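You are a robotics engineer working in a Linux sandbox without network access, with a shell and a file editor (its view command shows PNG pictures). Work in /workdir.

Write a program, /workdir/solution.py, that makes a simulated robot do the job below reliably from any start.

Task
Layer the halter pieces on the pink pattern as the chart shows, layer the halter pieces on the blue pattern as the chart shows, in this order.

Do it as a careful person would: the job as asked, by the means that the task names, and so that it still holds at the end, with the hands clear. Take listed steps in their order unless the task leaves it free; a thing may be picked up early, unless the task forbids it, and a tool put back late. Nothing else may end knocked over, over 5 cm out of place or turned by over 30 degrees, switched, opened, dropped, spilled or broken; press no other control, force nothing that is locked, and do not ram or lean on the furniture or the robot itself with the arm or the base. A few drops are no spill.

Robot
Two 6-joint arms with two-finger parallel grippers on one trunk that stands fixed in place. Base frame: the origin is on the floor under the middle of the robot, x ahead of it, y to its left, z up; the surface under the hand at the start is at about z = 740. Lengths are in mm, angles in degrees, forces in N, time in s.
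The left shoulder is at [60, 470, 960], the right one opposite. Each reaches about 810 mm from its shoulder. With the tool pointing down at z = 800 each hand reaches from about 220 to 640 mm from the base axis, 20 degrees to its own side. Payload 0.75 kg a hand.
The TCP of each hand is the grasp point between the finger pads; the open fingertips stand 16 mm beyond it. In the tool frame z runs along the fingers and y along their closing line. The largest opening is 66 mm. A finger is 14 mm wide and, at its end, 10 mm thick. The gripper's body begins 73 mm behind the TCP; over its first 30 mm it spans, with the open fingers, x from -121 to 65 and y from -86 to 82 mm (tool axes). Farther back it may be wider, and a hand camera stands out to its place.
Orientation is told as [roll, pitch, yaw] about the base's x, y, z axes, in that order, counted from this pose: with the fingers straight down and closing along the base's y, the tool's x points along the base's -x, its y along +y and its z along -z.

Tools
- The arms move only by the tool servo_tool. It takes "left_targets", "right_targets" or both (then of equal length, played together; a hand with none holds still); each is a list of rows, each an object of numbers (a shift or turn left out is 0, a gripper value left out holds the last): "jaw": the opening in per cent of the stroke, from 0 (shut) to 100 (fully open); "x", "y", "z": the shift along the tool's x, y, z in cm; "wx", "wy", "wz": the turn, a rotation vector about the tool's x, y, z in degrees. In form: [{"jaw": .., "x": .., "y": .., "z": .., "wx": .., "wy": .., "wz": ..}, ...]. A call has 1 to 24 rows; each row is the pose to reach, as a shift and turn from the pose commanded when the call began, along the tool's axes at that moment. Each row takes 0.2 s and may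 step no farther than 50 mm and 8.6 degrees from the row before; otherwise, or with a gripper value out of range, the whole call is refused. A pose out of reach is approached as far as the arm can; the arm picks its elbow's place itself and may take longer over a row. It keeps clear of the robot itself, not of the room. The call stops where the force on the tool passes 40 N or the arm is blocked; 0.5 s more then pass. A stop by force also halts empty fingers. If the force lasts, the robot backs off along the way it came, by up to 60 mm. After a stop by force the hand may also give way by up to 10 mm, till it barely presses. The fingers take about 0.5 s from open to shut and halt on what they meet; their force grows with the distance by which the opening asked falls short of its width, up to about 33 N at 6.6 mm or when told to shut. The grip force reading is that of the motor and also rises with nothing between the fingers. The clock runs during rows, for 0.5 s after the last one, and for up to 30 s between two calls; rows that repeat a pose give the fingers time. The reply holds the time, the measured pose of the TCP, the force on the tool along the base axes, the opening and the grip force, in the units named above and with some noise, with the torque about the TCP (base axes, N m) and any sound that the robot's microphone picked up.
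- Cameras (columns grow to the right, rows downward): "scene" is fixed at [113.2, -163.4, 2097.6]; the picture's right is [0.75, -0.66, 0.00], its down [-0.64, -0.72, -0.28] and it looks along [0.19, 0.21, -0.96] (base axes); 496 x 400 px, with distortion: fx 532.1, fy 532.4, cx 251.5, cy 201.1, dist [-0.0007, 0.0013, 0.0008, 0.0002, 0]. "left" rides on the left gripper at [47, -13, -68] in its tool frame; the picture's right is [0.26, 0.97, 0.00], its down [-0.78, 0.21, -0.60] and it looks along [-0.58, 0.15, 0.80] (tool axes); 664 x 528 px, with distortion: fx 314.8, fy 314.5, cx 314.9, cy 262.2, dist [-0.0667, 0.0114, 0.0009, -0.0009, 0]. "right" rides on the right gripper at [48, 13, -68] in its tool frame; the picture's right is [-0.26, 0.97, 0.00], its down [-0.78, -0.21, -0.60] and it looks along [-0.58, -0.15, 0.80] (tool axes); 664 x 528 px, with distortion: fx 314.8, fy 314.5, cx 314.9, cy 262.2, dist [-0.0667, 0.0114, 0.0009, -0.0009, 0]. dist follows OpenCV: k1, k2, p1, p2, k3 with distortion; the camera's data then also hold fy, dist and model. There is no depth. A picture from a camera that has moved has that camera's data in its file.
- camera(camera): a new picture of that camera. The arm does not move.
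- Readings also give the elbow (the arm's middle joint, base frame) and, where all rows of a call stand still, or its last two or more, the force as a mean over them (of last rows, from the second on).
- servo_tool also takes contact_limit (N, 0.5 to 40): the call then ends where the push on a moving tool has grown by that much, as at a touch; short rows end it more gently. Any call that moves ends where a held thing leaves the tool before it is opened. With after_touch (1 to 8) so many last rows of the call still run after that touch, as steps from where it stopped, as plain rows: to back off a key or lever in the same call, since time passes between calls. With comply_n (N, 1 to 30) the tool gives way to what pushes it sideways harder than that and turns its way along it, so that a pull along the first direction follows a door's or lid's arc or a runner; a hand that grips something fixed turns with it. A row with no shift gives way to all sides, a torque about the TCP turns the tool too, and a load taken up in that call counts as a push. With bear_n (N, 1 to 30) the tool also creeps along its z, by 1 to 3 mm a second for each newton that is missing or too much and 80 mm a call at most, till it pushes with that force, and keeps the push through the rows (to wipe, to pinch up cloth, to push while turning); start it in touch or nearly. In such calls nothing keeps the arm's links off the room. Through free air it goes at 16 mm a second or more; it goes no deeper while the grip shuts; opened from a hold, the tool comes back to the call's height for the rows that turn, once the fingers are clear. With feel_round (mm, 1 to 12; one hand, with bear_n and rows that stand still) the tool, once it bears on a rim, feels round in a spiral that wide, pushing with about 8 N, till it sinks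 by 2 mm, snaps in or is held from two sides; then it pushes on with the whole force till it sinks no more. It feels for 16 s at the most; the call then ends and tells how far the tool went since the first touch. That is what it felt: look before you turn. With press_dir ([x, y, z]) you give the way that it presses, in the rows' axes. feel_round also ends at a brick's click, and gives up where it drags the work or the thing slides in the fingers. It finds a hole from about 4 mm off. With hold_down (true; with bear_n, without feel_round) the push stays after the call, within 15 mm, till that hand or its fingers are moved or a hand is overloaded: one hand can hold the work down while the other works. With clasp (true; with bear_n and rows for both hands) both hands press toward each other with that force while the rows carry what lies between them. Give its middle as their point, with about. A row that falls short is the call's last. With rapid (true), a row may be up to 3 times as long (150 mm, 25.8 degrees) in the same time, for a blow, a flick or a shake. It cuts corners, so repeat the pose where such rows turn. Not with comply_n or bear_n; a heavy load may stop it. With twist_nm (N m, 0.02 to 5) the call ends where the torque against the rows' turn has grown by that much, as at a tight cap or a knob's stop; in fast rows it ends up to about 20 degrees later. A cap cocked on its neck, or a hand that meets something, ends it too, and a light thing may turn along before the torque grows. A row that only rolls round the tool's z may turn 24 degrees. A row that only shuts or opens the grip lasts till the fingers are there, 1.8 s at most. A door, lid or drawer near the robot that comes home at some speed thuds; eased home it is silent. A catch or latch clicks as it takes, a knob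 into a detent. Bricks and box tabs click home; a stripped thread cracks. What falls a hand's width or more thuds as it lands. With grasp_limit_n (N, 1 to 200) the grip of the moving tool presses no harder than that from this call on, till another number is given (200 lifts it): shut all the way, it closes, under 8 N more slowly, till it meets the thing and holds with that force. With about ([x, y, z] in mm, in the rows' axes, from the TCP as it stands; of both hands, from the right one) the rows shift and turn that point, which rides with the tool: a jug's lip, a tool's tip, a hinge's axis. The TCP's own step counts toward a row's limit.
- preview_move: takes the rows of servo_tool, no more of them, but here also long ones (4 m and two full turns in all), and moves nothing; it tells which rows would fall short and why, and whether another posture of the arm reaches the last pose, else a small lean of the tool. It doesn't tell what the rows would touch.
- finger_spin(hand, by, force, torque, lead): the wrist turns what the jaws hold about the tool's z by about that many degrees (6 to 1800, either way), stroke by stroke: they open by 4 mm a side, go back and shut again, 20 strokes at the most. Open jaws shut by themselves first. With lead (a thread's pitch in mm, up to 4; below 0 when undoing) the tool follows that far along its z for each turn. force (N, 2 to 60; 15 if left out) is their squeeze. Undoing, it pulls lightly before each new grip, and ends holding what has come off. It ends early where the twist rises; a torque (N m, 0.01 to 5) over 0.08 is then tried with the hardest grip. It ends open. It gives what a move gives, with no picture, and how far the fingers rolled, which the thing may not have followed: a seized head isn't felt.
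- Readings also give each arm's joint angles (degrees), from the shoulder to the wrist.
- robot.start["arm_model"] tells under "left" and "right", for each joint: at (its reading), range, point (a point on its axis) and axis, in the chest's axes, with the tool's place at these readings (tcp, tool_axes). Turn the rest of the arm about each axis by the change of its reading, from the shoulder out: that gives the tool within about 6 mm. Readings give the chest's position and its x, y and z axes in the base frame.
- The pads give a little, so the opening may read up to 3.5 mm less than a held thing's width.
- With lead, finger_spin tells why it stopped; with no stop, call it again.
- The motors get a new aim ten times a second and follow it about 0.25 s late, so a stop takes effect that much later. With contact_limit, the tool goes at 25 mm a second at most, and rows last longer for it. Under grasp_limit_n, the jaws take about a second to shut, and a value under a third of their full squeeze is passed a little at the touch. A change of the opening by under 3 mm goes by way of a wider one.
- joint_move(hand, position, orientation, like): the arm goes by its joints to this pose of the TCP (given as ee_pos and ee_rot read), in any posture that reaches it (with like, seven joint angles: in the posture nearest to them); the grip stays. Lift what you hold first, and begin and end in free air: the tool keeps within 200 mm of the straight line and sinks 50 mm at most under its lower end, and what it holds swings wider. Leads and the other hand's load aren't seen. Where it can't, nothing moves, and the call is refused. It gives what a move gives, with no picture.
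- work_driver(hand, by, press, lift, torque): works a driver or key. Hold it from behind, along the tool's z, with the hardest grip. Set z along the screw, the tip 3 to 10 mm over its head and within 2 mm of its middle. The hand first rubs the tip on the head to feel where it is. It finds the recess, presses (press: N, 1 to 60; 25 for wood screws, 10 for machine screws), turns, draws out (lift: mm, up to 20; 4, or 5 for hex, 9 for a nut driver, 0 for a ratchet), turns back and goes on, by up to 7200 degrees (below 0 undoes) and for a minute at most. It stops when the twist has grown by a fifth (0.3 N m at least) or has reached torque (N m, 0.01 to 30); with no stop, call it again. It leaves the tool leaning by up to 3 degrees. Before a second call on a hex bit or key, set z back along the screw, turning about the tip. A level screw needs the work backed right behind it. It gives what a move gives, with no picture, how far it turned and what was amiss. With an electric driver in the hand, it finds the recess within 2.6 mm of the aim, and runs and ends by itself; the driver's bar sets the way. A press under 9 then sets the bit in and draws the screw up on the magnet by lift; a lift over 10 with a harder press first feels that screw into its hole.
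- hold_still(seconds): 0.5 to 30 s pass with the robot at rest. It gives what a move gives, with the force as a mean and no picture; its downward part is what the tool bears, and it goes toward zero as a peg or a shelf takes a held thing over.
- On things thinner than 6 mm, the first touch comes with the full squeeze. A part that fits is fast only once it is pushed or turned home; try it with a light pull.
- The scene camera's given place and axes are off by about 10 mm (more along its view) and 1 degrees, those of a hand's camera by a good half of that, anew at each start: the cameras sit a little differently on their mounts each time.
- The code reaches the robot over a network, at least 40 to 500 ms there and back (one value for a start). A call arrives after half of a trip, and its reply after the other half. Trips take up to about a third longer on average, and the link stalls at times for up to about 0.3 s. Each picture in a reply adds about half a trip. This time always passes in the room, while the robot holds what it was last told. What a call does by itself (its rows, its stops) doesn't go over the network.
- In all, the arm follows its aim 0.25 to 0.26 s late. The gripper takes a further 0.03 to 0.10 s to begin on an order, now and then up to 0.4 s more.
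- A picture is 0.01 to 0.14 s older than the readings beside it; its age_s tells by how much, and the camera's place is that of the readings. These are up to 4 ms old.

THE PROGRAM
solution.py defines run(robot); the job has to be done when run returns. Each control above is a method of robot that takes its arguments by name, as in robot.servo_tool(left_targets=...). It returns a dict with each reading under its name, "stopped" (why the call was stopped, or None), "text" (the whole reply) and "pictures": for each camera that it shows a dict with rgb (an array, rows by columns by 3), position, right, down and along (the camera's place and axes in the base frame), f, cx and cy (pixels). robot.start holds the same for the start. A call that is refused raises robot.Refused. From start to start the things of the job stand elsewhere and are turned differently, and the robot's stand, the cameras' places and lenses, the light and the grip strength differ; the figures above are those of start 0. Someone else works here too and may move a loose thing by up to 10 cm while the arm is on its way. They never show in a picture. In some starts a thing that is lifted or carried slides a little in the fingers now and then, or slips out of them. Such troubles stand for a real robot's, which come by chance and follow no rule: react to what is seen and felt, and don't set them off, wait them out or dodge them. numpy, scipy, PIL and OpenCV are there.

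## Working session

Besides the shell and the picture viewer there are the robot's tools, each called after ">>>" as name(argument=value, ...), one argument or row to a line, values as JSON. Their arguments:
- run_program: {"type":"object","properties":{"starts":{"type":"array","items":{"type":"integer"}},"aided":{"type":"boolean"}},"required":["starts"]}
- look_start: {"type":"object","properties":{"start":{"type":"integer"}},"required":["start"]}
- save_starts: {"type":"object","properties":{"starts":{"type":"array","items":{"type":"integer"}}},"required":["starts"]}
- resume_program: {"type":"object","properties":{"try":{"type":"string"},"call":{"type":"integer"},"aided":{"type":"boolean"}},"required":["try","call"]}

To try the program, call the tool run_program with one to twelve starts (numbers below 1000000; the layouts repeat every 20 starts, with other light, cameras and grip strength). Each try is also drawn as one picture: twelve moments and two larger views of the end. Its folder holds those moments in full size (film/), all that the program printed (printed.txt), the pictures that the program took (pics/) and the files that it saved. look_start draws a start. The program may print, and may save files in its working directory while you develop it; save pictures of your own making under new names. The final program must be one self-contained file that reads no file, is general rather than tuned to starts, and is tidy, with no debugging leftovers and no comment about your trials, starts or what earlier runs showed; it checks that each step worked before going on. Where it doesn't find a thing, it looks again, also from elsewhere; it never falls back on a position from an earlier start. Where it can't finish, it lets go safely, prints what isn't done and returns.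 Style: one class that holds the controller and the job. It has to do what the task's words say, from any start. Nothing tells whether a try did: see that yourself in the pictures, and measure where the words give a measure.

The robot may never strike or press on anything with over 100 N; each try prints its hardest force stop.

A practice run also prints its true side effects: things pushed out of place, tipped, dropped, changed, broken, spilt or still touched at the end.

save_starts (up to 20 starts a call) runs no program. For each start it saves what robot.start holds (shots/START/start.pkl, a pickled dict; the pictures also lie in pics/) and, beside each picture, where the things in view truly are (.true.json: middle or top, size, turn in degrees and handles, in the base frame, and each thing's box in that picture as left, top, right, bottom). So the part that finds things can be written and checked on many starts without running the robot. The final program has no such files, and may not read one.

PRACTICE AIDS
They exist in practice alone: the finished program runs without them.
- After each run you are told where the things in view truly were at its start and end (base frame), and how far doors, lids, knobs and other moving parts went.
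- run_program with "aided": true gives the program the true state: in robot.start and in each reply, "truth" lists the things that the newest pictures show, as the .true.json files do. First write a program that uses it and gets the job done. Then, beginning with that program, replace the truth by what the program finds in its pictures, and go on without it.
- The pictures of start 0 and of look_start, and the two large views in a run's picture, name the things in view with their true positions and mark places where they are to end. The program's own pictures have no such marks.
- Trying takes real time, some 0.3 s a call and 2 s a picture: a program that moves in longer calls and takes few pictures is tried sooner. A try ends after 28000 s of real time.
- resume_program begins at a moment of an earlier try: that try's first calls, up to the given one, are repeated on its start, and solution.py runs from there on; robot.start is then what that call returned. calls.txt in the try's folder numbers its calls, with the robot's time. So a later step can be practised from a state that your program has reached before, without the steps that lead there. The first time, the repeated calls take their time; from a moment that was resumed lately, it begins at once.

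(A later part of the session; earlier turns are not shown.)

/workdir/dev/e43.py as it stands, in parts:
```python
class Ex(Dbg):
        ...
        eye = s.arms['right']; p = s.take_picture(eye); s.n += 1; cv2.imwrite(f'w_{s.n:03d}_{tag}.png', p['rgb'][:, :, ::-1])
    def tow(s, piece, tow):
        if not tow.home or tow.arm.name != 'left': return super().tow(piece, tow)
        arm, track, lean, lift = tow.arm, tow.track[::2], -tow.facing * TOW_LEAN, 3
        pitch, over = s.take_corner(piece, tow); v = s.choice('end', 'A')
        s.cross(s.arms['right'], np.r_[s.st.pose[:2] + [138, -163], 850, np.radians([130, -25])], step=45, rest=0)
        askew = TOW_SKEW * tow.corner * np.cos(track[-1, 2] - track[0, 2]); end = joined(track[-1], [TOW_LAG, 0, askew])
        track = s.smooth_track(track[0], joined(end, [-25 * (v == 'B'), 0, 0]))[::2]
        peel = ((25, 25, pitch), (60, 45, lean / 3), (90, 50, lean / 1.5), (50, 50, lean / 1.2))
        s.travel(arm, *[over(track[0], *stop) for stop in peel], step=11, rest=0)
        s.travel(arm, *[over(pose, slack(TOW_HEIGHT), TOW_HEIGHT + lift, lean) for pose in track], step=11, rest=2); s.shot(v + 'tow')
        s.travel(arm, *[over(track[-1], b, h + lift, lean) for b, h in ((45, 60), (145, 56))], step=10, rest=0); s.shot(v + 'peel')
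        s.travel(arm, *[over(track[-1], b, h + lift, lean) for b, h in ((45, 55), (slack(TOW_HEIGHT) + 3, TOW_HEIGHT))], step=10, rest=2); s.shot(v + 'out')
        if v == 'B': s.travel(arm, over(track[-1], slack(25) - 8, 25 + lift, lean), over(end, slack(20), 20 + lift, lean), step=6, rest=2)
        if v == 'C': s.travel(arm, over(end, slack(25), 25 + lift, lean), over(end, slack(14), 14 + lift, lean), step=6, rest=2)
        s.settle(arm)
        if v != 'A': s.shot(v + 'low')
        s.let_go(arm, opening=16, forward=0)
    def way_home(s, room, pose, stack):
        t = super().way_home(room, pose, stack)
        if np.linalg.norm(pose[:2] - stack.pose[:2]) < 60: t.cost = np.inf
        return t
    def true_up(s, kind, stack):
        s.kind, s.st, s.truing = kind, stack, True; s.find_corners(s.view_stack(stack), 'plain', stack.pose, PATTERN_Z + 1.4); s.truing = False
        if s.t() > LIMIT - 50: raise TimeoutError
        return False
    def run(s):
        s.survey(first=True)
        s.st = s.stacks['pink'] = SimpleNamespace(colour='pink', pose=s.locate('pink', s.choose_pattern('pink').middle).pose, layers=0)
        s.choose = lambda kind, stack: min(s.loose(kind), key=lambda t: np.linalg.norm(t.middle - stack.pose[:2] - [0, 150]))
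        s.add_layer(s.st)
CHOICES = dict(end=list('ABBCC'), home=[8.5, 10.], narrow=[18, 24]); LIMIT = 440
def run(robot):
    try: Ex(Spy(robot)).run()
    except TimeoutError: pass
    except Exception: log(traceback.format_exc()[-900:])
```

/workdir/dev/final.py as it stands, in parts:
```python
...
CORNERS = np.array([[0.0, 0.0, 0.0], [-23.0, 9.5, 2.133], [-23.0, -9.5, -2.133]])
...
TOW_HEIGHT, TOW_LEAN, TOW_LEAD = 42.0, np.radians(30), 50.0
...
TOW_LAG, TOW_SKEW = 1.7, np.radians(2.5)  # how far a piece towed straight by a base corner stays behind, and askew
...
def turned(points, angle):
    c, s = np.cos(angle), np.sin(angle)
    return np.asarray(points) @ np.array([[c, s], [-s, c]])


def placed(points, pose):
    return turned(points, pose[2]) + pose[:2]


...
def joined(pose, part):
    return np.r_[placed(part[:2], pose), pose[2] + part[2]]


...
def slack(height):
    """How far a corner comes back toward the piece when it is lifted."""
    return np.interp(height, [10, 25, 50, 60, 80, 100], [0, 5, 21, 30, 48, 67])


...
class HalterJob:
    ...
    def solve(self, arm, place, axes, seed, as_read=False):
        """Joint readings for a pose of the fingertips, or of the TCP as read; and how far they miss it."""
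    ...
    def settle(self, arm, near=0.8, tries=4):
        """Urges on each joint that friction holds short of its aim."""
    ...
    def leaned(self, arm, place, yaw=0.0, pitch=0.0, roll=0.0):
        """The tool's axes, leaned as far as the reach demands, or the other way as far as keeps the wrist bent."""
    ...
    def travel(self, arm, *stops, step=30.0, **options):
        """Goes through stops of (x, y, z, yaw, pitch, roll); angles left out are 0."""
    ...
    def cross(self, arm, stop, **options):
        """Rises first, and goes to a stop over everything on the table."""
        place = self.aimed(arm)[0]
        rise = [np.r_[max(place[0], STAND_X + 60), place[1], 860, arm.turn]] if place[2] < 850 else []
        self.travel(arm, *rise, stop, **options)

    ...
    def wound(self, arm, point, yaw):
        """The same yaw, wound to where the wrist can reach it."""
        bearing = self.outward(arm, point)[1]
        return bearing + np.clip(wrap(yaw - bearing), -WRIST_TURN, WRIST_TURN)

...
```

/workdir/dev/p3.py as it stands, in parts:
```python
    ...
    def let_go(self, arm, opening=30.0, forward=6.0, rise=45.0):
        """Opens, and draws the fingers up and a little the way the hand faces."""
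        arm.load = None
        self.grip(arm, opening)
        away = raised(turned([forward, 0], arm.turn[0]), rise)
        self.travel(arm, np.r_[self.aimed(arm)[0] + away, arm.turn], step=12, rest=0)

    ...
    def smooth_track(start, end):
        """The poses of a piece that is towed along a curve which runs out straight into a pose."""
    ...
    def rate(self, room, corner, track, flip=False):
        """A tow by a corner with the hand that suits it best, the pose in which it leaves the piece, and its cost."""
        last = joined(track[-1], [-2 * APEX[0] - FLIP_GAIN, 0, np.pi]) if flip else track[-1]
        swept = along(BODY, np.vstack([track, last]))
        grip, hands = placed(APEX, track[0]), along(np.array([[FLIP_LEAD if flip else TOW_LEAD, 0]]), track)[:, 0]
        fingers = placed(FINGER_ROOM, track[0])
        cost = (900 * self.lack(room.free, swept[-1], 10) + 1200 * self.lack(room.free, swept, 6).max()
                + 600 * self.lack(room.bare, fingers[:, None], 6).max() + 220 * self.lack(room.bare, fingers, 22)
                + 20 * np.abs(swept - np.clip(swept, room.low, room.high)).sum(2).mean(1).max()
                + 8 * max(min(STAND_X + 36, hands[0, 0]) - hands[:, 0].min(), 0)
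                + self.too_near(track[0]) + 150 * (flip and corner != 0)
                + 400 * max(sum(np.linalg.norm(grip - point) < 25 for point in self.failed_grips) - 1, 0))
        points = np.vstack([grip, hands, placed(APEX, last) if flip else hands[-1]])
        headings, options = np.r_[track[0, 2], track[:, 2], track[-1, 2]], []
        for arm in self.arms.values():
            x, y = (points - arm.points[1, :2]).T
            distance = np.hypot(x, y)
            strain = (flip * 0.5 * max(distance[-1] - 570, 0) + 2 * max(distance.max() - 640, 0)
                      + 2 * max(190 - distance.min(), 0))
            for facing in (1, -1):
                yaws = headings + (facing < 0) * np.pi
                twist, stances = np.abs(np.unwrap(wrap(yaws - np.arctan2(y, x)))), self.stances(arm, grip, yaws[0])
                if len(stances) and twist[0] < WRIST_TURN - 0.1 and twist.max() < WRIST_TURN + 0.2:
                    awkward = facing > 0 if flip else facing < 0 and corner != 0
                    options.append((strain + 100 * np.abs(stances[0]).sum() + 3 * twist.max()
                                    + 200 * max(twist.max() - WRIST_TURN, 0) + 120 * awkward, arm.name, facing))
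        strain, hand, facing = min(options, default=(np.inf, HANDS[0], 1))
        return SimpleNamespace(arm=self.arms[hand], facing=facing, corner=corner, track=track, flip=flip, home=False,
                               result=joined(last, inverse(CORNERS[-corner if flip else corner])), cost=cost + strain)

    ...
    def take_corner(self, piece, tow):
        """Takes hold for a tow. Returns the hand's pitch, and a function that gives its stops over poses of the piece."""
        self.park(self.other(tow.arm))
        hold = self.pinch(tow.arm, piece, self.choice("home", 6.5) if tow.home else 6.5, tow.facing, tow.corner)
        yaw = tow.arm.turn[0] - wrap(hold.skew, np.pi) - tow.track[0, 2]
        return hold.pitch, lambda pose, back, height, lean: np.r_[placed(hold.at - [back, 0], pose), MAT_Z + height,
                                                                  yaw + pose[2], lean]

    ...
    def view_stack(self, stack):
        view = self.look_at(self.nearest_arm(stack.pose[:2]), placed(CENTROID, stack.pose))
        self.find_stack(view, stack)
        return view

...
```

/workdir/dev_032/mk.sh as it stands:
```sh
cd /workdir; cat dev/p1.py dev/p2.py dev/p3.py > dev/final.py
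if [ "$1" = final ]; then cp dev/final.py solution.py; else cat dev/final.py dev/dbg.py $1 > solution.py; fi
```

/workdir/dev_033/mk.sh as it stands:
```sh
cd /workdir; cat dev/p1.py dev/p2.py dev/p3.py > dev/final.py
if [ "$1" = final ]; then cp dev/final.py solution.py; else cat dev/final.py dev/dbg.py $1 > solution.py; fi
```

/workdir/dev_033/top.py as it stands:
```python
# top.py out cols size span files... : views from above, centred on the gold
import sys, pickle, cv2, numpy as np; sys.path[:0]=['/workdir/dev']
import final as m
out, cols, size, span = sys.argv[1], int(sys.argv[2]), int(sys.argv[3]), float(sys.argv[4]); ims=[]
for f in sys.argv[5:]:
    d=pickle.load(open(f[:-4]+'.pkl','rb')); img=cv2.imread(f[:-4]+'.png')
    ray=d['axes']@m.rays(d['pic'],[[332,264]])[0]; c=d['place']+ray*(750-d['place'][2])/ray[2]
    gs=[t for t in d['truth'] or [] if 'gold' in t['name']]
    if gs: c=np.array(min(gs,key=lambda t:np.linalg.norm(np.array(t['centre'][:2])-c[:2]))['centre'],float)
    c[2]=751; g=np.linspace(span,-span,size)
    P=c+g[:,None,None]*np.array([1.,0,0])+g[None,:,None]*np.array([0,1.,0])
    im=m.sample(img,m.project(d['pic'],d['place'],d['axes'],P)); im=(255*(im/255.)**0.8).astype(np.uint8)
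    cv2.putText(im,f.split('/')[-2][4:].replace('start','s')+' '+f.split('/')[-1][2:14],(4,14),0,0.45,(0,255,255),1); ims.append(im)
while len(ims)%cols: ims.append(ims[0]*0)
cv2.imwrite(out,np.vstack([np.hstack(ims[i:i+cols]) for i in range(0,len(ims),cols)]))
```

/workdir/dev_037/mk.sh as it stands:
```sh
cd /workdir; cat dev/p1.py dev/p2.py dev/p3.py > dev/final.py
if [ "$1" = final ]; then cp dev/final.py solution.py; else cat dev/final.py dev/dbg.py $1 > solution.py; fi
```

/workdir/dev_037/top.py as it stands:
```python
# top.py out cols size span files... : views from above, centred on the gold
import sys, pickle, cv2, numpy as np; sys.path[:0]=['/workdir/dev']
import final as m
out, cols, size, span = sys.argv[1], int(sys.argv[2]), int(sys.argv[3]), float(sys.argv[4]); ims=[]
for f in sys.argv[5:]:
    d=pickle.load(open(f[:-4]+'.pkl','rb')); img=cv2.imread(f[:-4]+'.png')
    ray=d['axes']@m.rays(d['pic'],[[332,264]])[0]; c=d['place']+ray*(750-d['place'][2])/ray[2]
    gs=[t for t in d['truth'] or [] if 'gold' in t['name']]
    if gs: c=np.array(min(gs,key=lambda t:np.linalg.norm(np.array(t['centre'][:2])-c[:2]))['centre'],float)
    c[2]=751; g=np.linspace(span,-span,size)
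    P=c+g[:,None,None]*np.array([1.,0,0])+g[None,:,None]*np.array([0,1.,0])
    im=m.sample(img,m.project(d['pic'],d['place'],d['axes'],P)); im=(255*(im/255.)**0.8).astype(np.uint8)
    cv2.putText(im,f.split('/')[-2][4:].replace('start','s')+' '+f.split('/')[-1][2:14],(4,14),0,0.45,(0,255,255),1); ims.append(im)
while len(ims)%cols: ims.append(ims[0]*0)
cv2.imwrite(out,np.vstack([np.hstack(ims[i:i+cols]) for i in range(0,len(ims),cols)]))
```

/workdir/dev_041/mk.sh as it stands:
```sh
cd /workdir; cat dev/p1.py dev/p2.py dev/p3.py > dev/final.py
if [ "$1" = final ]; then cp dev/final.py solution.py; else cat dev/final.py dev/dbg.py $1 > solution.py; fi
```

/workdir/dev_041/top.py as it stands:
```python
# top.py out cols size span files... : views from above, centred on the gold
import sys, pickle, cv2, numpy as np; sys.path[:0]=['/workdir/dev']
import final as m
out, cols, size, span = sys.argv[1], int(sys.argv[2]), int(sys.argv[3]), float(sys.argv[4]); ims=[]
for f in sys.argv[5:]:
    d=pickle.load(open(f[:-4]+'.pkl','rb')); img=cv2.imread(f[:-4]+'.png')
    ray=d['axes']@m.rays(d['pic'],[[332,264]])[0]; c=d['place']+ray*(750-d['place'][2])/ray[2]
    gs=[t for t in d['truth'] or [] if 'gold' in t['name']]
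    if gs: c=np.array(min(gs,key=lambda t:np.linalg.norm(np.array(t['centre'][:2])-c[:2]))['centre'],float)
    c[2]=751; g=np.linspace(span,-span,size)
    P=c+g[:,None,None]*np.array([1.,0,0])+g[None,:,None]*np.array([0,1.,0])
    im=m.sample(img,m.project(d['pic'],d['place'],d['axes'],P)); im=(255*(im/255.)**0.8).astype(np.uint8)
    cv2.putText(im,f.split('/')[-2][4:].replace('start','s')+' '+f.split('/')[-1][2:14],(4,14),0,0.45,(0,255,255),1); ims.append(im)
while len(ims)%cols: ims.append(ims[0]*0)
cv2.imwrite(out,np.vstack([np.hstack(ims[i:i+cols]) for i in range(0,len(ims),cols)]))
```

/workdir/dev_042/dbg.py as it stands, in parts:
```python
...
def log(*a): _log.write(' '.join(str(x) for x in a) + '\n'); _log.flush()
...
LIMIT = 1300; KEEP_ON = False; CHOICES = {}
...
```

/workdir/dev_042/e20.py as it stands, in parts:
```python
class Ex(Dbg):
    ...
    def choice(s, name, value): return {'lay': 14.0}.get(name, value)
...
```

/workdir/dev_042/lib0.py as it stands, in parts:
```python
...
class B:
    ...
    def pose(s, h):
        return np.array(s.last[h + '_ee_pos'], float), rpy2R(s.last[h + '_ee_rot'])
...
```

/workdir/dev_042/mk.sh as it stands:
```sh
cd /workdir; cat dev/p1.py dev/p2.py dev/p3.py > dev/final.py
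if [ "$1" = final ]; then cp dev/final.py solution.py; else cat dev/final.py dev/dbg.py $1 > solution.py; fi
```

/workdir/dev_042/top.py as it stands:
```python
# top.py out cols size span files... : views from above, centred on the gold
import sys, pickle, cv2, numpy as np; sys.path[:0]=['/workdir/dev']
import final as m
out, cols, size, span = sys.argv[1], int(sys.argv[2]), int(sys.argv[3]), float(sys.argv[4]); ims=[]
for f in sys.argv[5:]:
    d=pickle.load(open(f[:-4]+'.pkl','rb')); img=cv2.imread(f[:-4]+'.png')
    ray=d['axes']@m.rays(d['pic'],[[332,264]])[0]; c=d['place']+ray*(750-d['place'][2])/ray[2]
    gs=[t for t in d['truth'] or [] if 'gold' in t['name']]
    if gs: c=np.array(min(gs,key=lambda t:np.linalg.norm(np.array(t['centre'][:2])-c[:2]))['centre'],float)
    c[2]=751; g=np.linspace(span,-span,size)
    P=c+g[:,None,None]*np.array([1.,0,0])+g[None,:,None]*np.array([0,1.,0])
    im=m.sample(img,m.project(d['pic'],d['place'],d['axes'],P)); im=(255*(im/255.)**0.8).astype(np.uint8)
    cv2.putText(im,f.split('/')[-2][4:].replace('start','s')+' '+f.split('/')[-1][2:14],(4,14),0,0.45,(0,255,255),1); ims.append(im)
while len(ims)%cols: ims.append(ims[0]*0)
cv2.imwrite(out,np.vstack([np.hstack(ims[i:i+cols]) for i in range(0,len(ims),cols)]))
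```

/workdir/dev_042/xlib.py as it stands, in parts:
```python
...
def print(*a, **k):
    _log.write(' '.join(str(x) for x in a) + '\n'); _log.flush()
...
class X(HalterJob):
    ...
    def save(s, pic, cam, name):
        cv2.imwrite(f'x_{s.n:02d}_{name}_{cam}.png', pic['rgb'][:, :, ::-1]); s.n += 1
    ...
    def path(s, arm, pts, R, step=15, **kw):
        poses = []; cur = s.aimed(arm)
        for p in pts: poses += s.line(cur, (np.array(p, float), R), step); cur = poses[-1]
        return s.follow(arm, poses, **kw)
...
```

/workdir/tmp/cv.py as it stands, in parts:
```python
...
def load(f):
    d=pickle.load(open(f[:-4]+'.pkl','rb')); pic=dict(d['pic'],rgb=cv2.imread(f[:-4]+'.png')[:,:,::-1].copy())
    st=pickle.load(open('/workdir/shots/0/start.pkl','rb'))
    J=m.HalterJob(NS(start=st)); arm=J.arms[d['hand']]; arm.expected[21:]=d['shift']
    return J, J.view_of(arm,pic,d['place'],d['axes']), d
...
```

View /workdir/tmp/a.png

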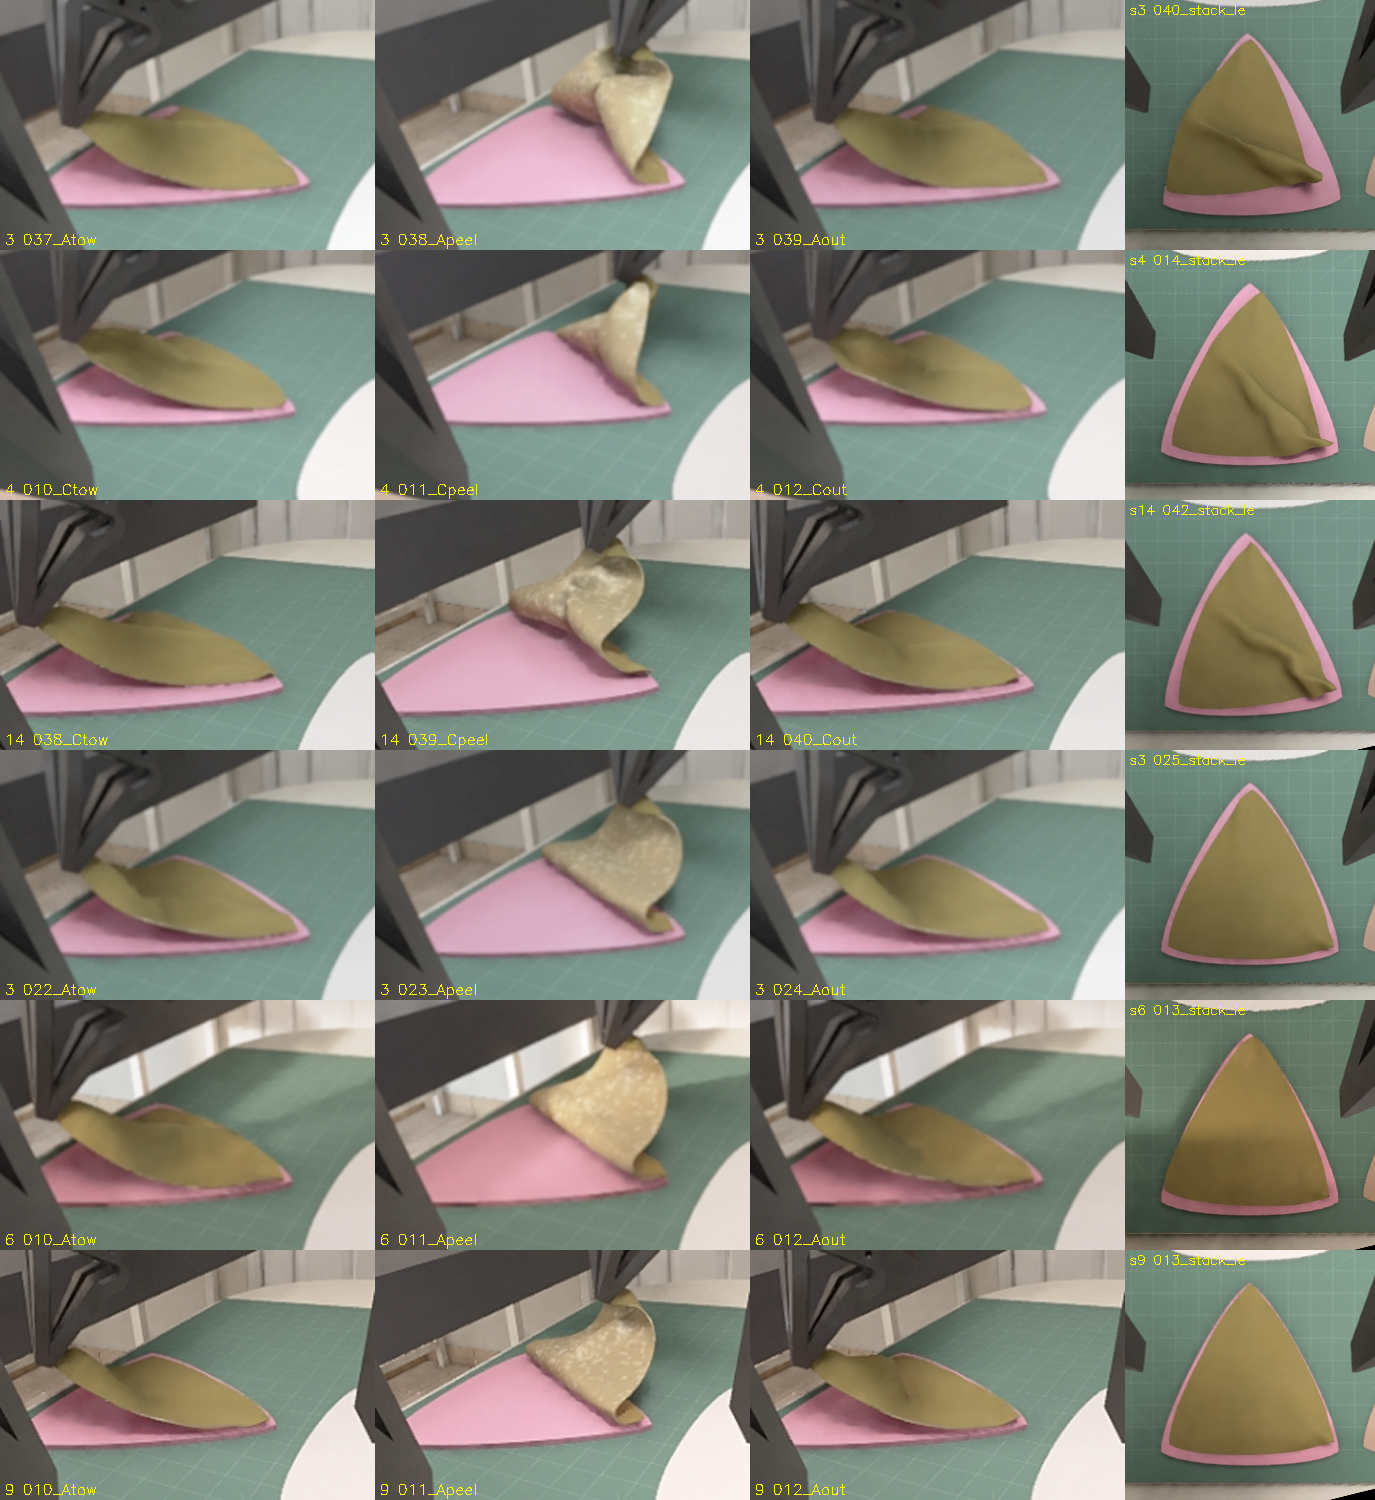

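```bash
cd /workdir; R=runs/043_start; python dev/top.py tmp/a.png 5 300 115 ${R}4/x_01[59]_see*.png ${R}4/x_02[37]_see*.png ${R}4/x_031_see*.png ${R}5/x_01[59]_see*.png ${R}5/x_02[37]_see*.png ${R}3/x_019_see*.png ${R}3/x_030_see*.png ${R}11/x_031_see*.png ${R}14/x_031_see*.png ${R}10/x_031_see*.png ${R}8/x_027_see*.png ${R}1/x_027_see*.png ${R}1/x_03[037]_see*.png ${R}13/x_017_see*.png
```

```text
(no output)
```

View /workdir/tmp/a.png

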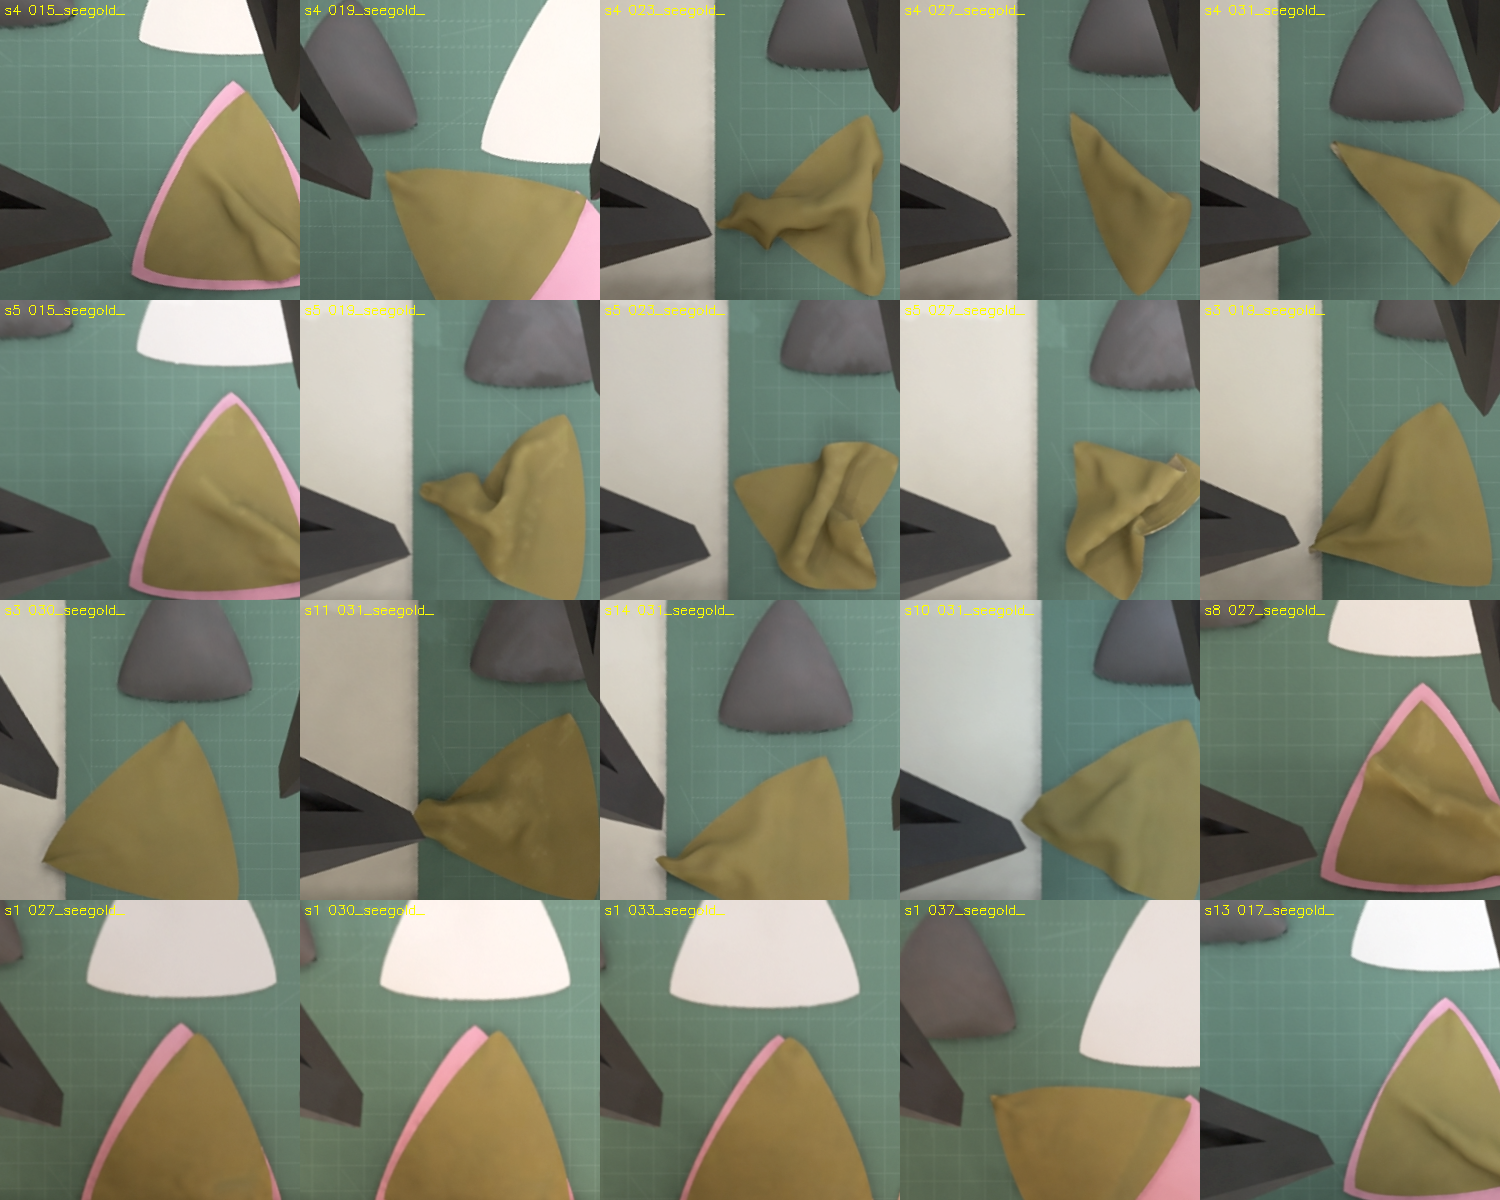

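```bash
cd /workdir; cat > dev/wsheet.py <<'E'
import sys,glob,cv2,numpy as np,os
rows=[]; W,H=315,210
for spec in sys.argv[3:]:
    s,n=spec.split(':'); n=int(n); d=f'runs/{sys.argv[2]}_start{s}'
    fs=[f for k in range(n-4,n) for f in glob.glob(f'{d}/w_{k:03d}_*.png')]
    ims=[]
    for f in fs:
        im=cv2.imread(f)[200:360,220:460][::-1,::-1]; im=(255*(im/255.)**0.7).astype(np.uint8); im=cv2.resize(im,(W,H),interpolation=cv2.INTER_CUBIC); cv2.putText(im,s+' '+f.split('/')[-1][2:-4],(4,H-6),0,0.5,(0,255,255),1); ims.append(im)
    while len(ims)<4: ims.append(ims[0]*0)
    os.system(f"python dev/top.py tmp/b.png 1 {H} 110 {glob.glob(f'{d}/x_{n:03d}_*.png')[0]}"); ims.append(cv2.imread('tmp/b.png'))
    rows.append(np.hstack(ims))
cv2.imwrite(sys.argv[1],np.vstack(rows))
E
python dev/wsheet.py tmp/a.png 043 8:26 1:14 11:14 1:26 17:26 13:28 
for r in 042 043; do for d in runs/${r}_start*; do echo -n "$d $(tail -1 $d/calls.txt | cut -d' ' -f2) $(stat -c %y $d/log.txt | cut -c12-19) $(stat -c %y $d/film.png | cut -c12-19); "; done; echo; done; python -c "
import pickle;d=pickle.load(open('shots/1/start.pkl','rb'));print(d['arm_model']['left']['range'])"
```

```text
runs/042_start80 695.9 06:10:44 00:00:00; runs/042_start81 770.0 06:12:40 00:00:00; runs/042_start82 1315.5 06:37:06 00:00:00; runs/042_start83 900.4 06:19:08 00:00:00; runs/042_start84 758.7 06:12:56 00:00:00; runs/042_start85 634.4 06:07:11 00:00:00; runs/042_start86 838.5 06:14:01 00:00:00; runs/042_start87 697.9 06:11:18 00:00:00; runs/042_start92 658.0 06:08:45 00:00:00; runs/042_start95 941.4 06:18:11 00:00:00; runs/042_start96 664.7 06:07:09 00:00:00; runs/042_start99 820.6 06:11:20 00:00:00; 
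runs/043_start1 487.2 07:11:27 00:00:00; runs/043_start10 408.1 07:09:46 00:00:00; runs/043_start11 415.1 07:10:38 00:00:00; runs/043_start13 419.2 07:10:16 00:00:00; runs/043_start14 491.8 07:13:49 00:00:00; runs/043_start17 498.8 07:14:17 00:00:00; runs/043_start3 459.0 07:13:00 00:00:00; runs/043_start4 463.1 07:09:21 00:00:00; runs/043_start5 454.8 07:10:20 00:00:00; runs/043_start6 502.1 07:16:05 00:00:00; runs/043_start8 443.1 07:11:17 00:00:00; runs/043_start9 396.8 07:09:41 00:00:00; 
[[-175.0, 175.0], [-104.0, 70.0], [0.0, 0.0], [2.0, 178.0], [-175.0, 175.0], [-105.0, 126.0], [-175.0, 175.0]]
```

View /workdir/tmp/a.png

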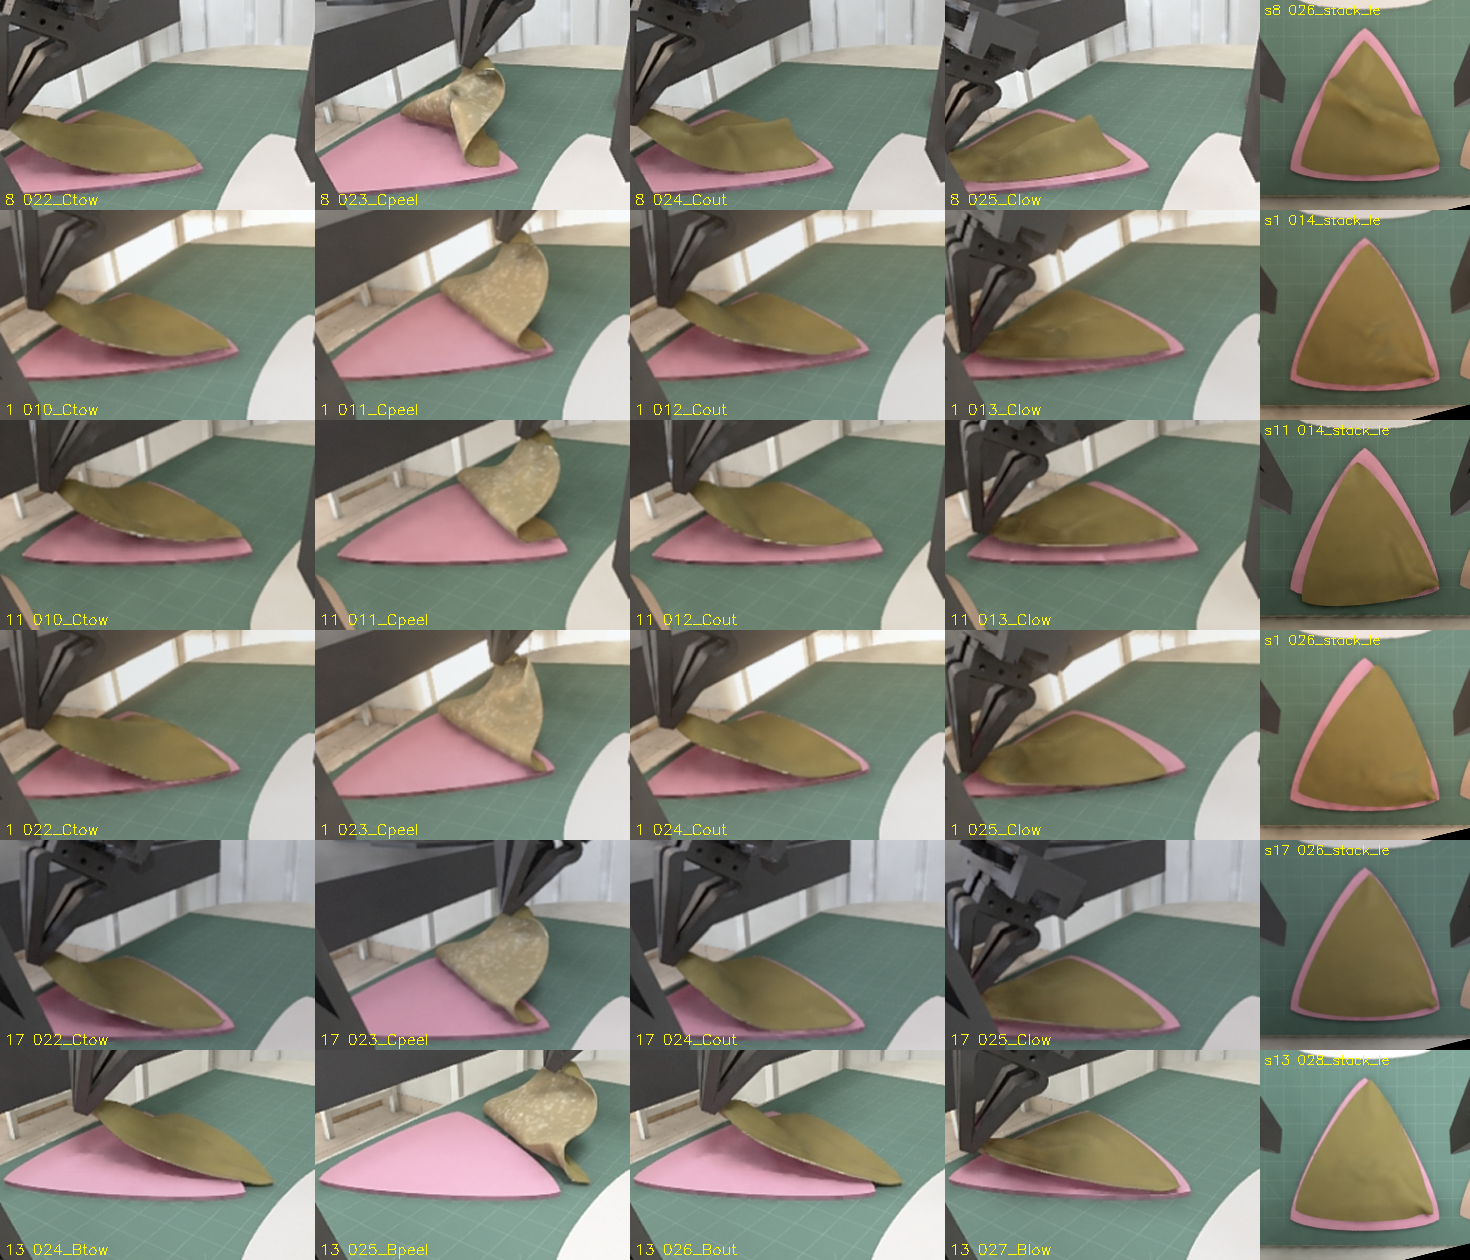

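```bash
cd /workdir; cat > dev/psheet.py <<'E'
import sys,glob,cv2,numpy as np,re
ims=[]
for d in sorted(glob.glob(f'runs/{sys.argv[1]}_start*')):
    L=open(d+'/log.txt').read().split('\n'); info=[]
    for i,l in enumerate(L):
        if l.startswith('LIES'):
            p=next(x for x in L[i::-1] if ' pinch' in x); info.append((float(re.search(r'\[\s*(\S+)\]',p).group(1)),re.search(r'whole ([\d.]+)',l).group(1)))
    for f,(depth,fit) in zip(sorted(glob.glob(d+f'/w_*{sys.argv[2]}.png')),info):
        im=cv2.imread(f)[200:370,250:450][::-1,::-1]; im=np.ascontiguousarray((255*(im/255.)**0.7).astype(np.uint8))
        tag=f.split('/')[-1][6:-4-len(sys.argv[2])]
        cv2.putText(im,f"{d.split('start')[1]}:{f.split('/')[-1][3:5]} {tag} d{-depth} f{fit}",(2,164),0,0.42,(0,255,255),1); ims.append((tag if len(sys.argv)>3 else '',-depth,im))
ims=[i[2] for i in sorted(ims,key=lambda i:i[:2])]
while len(ims)%8: ims.append(ims[0]*0)
cv2.imwrite('tmp/a.png',np.vstack([np.hstack(ims[i:i+8]) for i in range(0,len(ims),8)]))
E
python dev/psheet.py 043 peel
cat > tmp/lean.py <<'E'
import sys,pickle; sys.path[:0]=['/workdir/dev']
import final as m, numpy as np
from types import SimpleNamespace as N
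j=m.HalterJob(N(start=pickle.load(open('/workdir/shots/1/start.pkl','rb'))))
for name,hand,c in (('pink','left',(312,143)),('blue','right',(312,-203)),('blue120','left',(312,-53)),('blue120','right',(312,-53)),('pink120','left',(312,293)),('pink350','left',(262,193)),('blue350','right',(262,-153)),('pink450','left',(362,293)),('blue450','left',(362,-53)),('blue450','right',(362,-103))):
    arm=j.arms[hand]; pose=m.joined(np.r_[c,0.],m.CORNERS[-1]); out=[]
    for back in (16,145,200):
        p=np.r_[m.placed([68-back,0],pose),794]; yaw=j.wound(arm,p,pose[2]); q=arm.home; best=0
        for y in np.linspace(0,yaw,12): q,_=j.solve(arm,p,j.leaned(arm,p,y,0),q)
        for lean in range(0,80,5):
            try: ax=j.leaned(arm,p,yaw,-np.radians(lean))
            except m.GiveUp: break
            q,miss=j.solve(arm,p,ax,q)
            if miss>1: break
            best=(lean,round(np.degrees(np.arctan2(ax[:2,2]@m.turned([1,0],yaw),-ax[2,2]))),np.degrees(q[3:]).round())
            if lean==50: b50=best
        out.append((b50[1:],best[:2]))
    print(name,hand,*out)
E
python tmp/lean.py
```

```text
pink left ((50, array([  70.,   54., -136.])), (75, 75)) ((50, array([  57.,   64., -142.])), (75, 75)) ((50, array([  51.,   69., -143.])), (75, 75))
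blue right ((50, array([ -6.,  95., 173.])), (75, 75)) ((49, array([ -8., 119., 171.])), (75, 50)) ((31, array([ -8., 104., 173.])), (75, 31))
blue120 left ((50, array([  62.,   52., -104.])), (75, 71)) ((50, array([  62.,   59., -118.])), (75, 75)) ((50, array([  59.,   62., -122.])), (75, 75))
blue120 right ((50, array([   8.,  119., -171.])), (75, 52)) ((11, array([   9.,   87., -173.])), (60, 11)) ((11, array([   9.,   87., -173.])), (45, -4))
pink120 left ((50, array([  59.,   60., -152.])), (75, 75)) ((50, array([  42.,   71., -153.])), (75, 75)) ((50, array([  36.,   77., -153.])), (75, 75))
pink350 left ((50, array([  76.,   52., -148.])), (75, 75)) ((50, array([  56.,   62., -151.])), (75, 75)) ((50, array([  49.,   66., -152.])), (75, 75))
blue350 right ((50, array([   6.,   96., -173.])), (75, 75)) ((44, array([   8.,  115., -172.])), (75, 45)) ((27, array([   8.,  101., -173.])), (75, 27))
pink450 left ((50, array([  55.,   64., -147.])), (75, 75)) ((50, array([  40.,   76., -148.])), (75, 75)) ((50, array([  36.,   82., -148.])), (75, 75))
blue450 left ((50, array([  58.,   58., -100.])), (75, 75)) ((50, array([  57.,   65., -113.])), (75, 75)) ((50, array([  55.,   69., -117.])), (75, 75))
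blue450 right ((50, array([ -7., 115., 171.])), (55, 55)) ((15, array([ -8.,  90., 173.])), (65, 15)) ((0, array([-10.,  76., 173.])), (50, 0))
```

View /workdir/tmp/a.png

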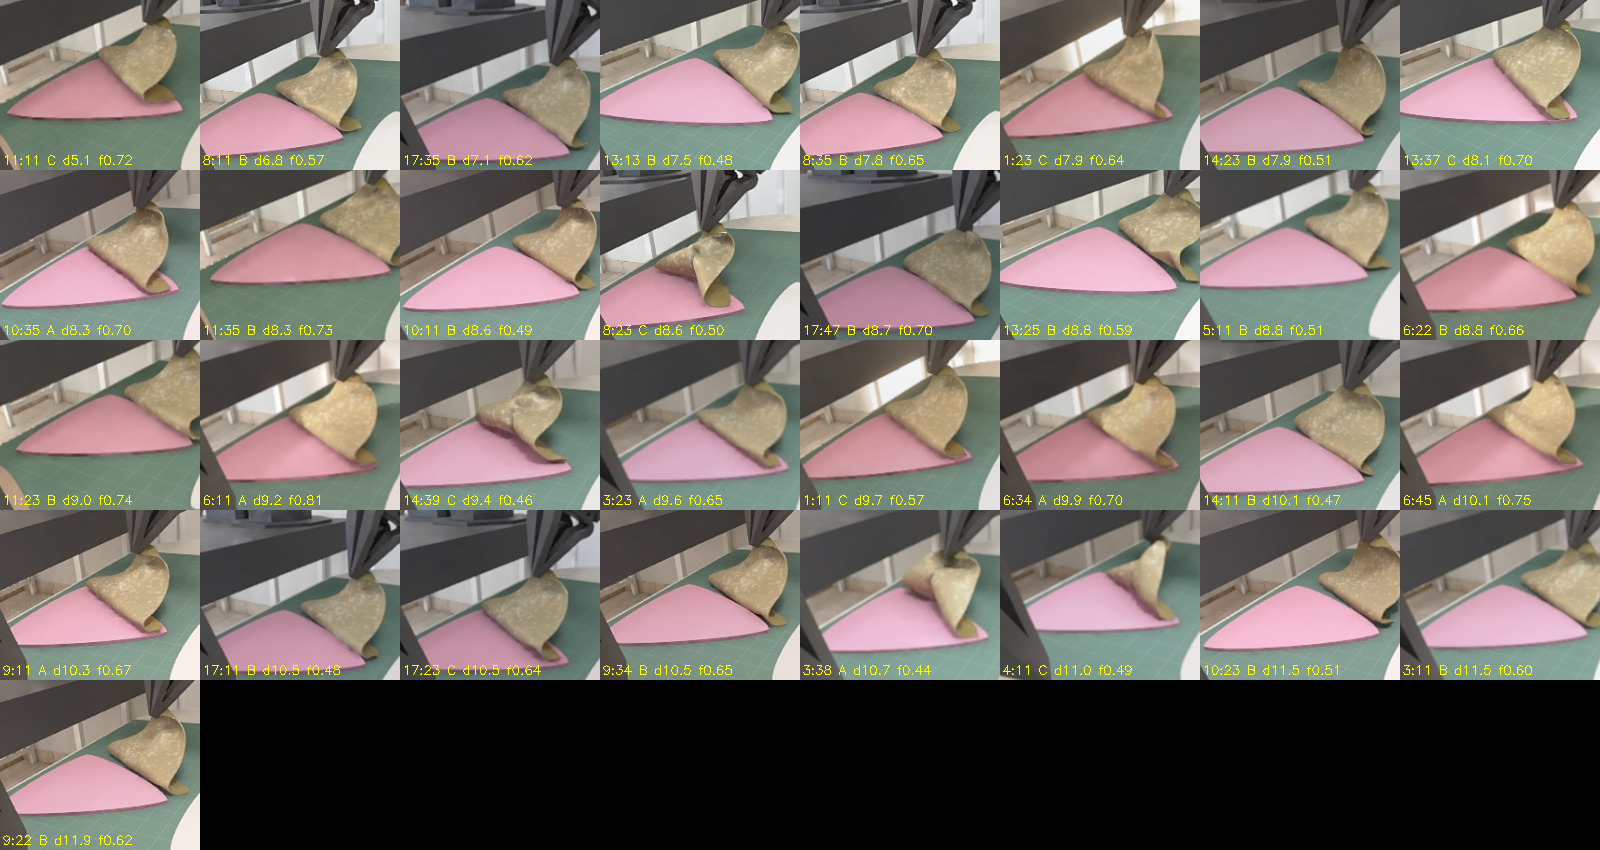

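```bash
cd /workdir; python - <<'E'
t=open('dev/e43.py').read()
i=t.index("    def tow(s, piece, tow):"); j=t.index("    def way_home")
t=t[:i]+'''    def tow(s, piece, tow):
        home = tow.home and tow.arm.name == 'left'; v = s.choice('end', 'A') if home else s.choice('shift', 'A')
        arm, track, lean, lift = tow.arm, tow.track[::2], -tow.facing * np.radians(50 if v in 'PR' and tow.facing > 0 else 30), 3 * home
        pitch, over = s.take_corner(piece, tow)
        if home:
            s.cross(s.arms['right'], np.r_[s.st.pose[:2] + [138, -163], 850, np.radians([130, -25])], step=45, rest=0)
            askew = TOW_SKEW * tow.corner * np.cos(track[-1, 2] - track[0, 2]); end = joined(track[-1], [TOW_LAG, 0, askew])
            track = s.smooth_track(track[0], joined(end, [-28 * (v in 'QR'), 0, 0]))[::2]
        shot = lambda tag: home and s.shot(v + tag)
        peel = ((25, 25, pitch), (60, 45, lean / 3), (90, 50, lean / 1.5), (50, 50, lean / 1.2))
        s.travel(arm, *[over(track[0], *stop) for stop in peel], step=11, rest=0)
        s.travel(arm, *[over(pose, slack(TOW_HEIGHT), TOW_HEIGHT + lift, lean) for pose in track], step=11, rest=0)
        if v in 'QR':
            s.travel(arm, *[over(track[-1], b, h + lift, lean) for b, h in ((45, 60), (145, 56))], step=10, rest=0); shot('first')
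            s.travel(arm, *[over(track[-1], b, h + lift, lean) for b, h in ((45, 55), (slack(TOW_HEIGHT), TOW_HEIGHT))], step=10, rest=0)
            track = [end]; s.travel(arm, over(end, slack(TOW_HEIGHT), TOW_HEIGHT + lift, lean), step=8, rest=2)
        else: s.travel(arm, over(track[-1], slack(TOW_HEIGHT), TOW_HEIGHT + lift, lean), rest=1)
        shot('tow')
        s.travel(arm, *[over(track[-1], b, h + lift, lean) for b, h in ((45, 60), (145, 56))], step=10, rest=0); shot('peel')
        s.travel(arm, *[over(track[-1], b, h + lift, lean) for b, h in ((45, 55), (slack(TOW_HEIGHT) + 3, TOW_HEIGHT))], step=10, rest=2)
        s.settle(arm)
        s.let_go(arm, opening=16, forward=0)
'''+t[j:]
t=t.replace("CHOICES = dict(end=list('ABBCC'), home=[8.5, 10.], narrow=[18, 24]); LIMIT = 440","CHOICES = dict(end=list('PPQQRRR'), shift=list('AP'), home=[9.0], narrow=[18]); LIMIT = 430")
t=t.replace("        if s.t() > LIMIT - 50: raise TimeoutError","        if s.t() > LIMIT - 70: raise TimeoutError")
t=t.replace("    def run(s):\n","    def view_stack(s, stack): return super().view_stack(stack) if s.truing or s.t() > 140 else None\n    def run(s):\n")
open('dev/e44.py','w').write(t)
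E
sh dev/mk.sh dev/e44.py; (cd tmp; OMP_NUM_THREADS=1 timeout 100 python t.py 3 2>&1 | tail -32)
```

```text
  pinch l [-9.4] h -0.0 pitch 0.0 skew 0.0 o 1.5 lands 1 stops 0 +0.4/1.5
LIES pink plain [[-6, 1], [-4, -3], [-1, 0]] f whole 0.66 0.98 ptp 0.2 rim 0.83 true [-4.  0.] top 750 pic 10
 see plain l [308.3 142.9] 1.2 fit 0.93 top 750 t117 pic 11
  tow shift l corner 0 facing -1 bend 108.0 cost 839 to [287.5 353.4] 109.2
  choice shift A
  there [1.6 0.9] f 0.73 0.74
  pinch l [-7.2] h -4.0 pitch 0.0 skew 0.0 o 1.5 lands 1 stops 0 -0.7/1.5
 see plain l [285.2 349.8] 106.7 fit 0.98 top 750 t168 pic 15
  tow home l corner -1 facing 1 bend -106.7 cost 140 to [311.4 142.5] -0.0
  choice end R
  pinch l [-9.5] h -0.0 pitch 0.0 skew 0.0 o 1.5 lands 1 stops 0 +0.5/1.5
LIES pink plain [[-8, 8], [-11, -6], [2, -2]] f whole 0.67 0.99 ptp 0.9 rim 0.71 true [-5.  0.] top 750 pic 21
 see plain l [306.5 144.7] 5.0 fit 0.93 top 750 t234 pic 22
  tow shift l corner 0 facing 1 bend 84.0 cost 1019 to [328.2 334.4] 89.0
  choice shift P
  pinch l [-7.1] h -4.0 pitch 0.0 skew 0.0 o 1.5 lands 1 stops 0 +0.6/1.5
 see plain l [326.1 335.7] 87.8 fit 0.98 top 750 t281 pic 26
  tow home l corner -1 facing 1 bend -87.9 cost 121 to [311.4 142.5] -0.0
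  choice end R
  pinch l [-9.5] h -0.0 pitch 0.0 skew 0.0 o 1.5 lands 1 stops 0 +0.5/1.5
LIES pink plain [[-7, 6], [-8, -4], [1, -1]] f whole 0.67 0.99 ptp 0.7 rim 0.76 true [-4.  0.] top 750 pic 32
 see plain l [307.3 144.3] 3.7 fit 0.94 top 750 t344 pic 33
  tow shift l corner 0 facing 1 bend 84.0 cost 1028 to [333.3 333.4] 87.7
  choice shift A
  pinch l [-7.2] h -4.0 pitch 0.0 skew 0.0 o 1.5 lands 1 stops 0 +0.7/1.5
 see plain l [331.1 334.5] 86.6 fit 0.99 top 750 t394 pic 37
  tow home l corner -1 facing 1 bend -86.6 cost 132 to [311.4 142.5] -0.0
  choice end P
  pinch l [-9.5] h 0.0 pitch 0.0 skew 0.0 o 1.5 lands 1 stops 0 +0.5/1.5
LIES pink plain [[-7, 6], [-8, -4], [1, -1]] f whole 0.67 0.99 ptp 0.3 rim 0.76 true [-4.  0.] top 750 pic 42

450.5999999999909 209 42 61.19119310379028
```

```bash
cd /workdir; python - <<'E'
import sys; sys.path.insert(0,'/workdir/dev'); from ed import F
F('p3.py').sub('''                    awkward = facing > 0 if flip else facing < 0 and corner != 0
''','''                    awkward = (facing > 0) == flip
''').save()
E
sh dev/mk.sh dev/e44.py; python -c "import solution"; rm -f log.txt
```

```text
(no output)
```

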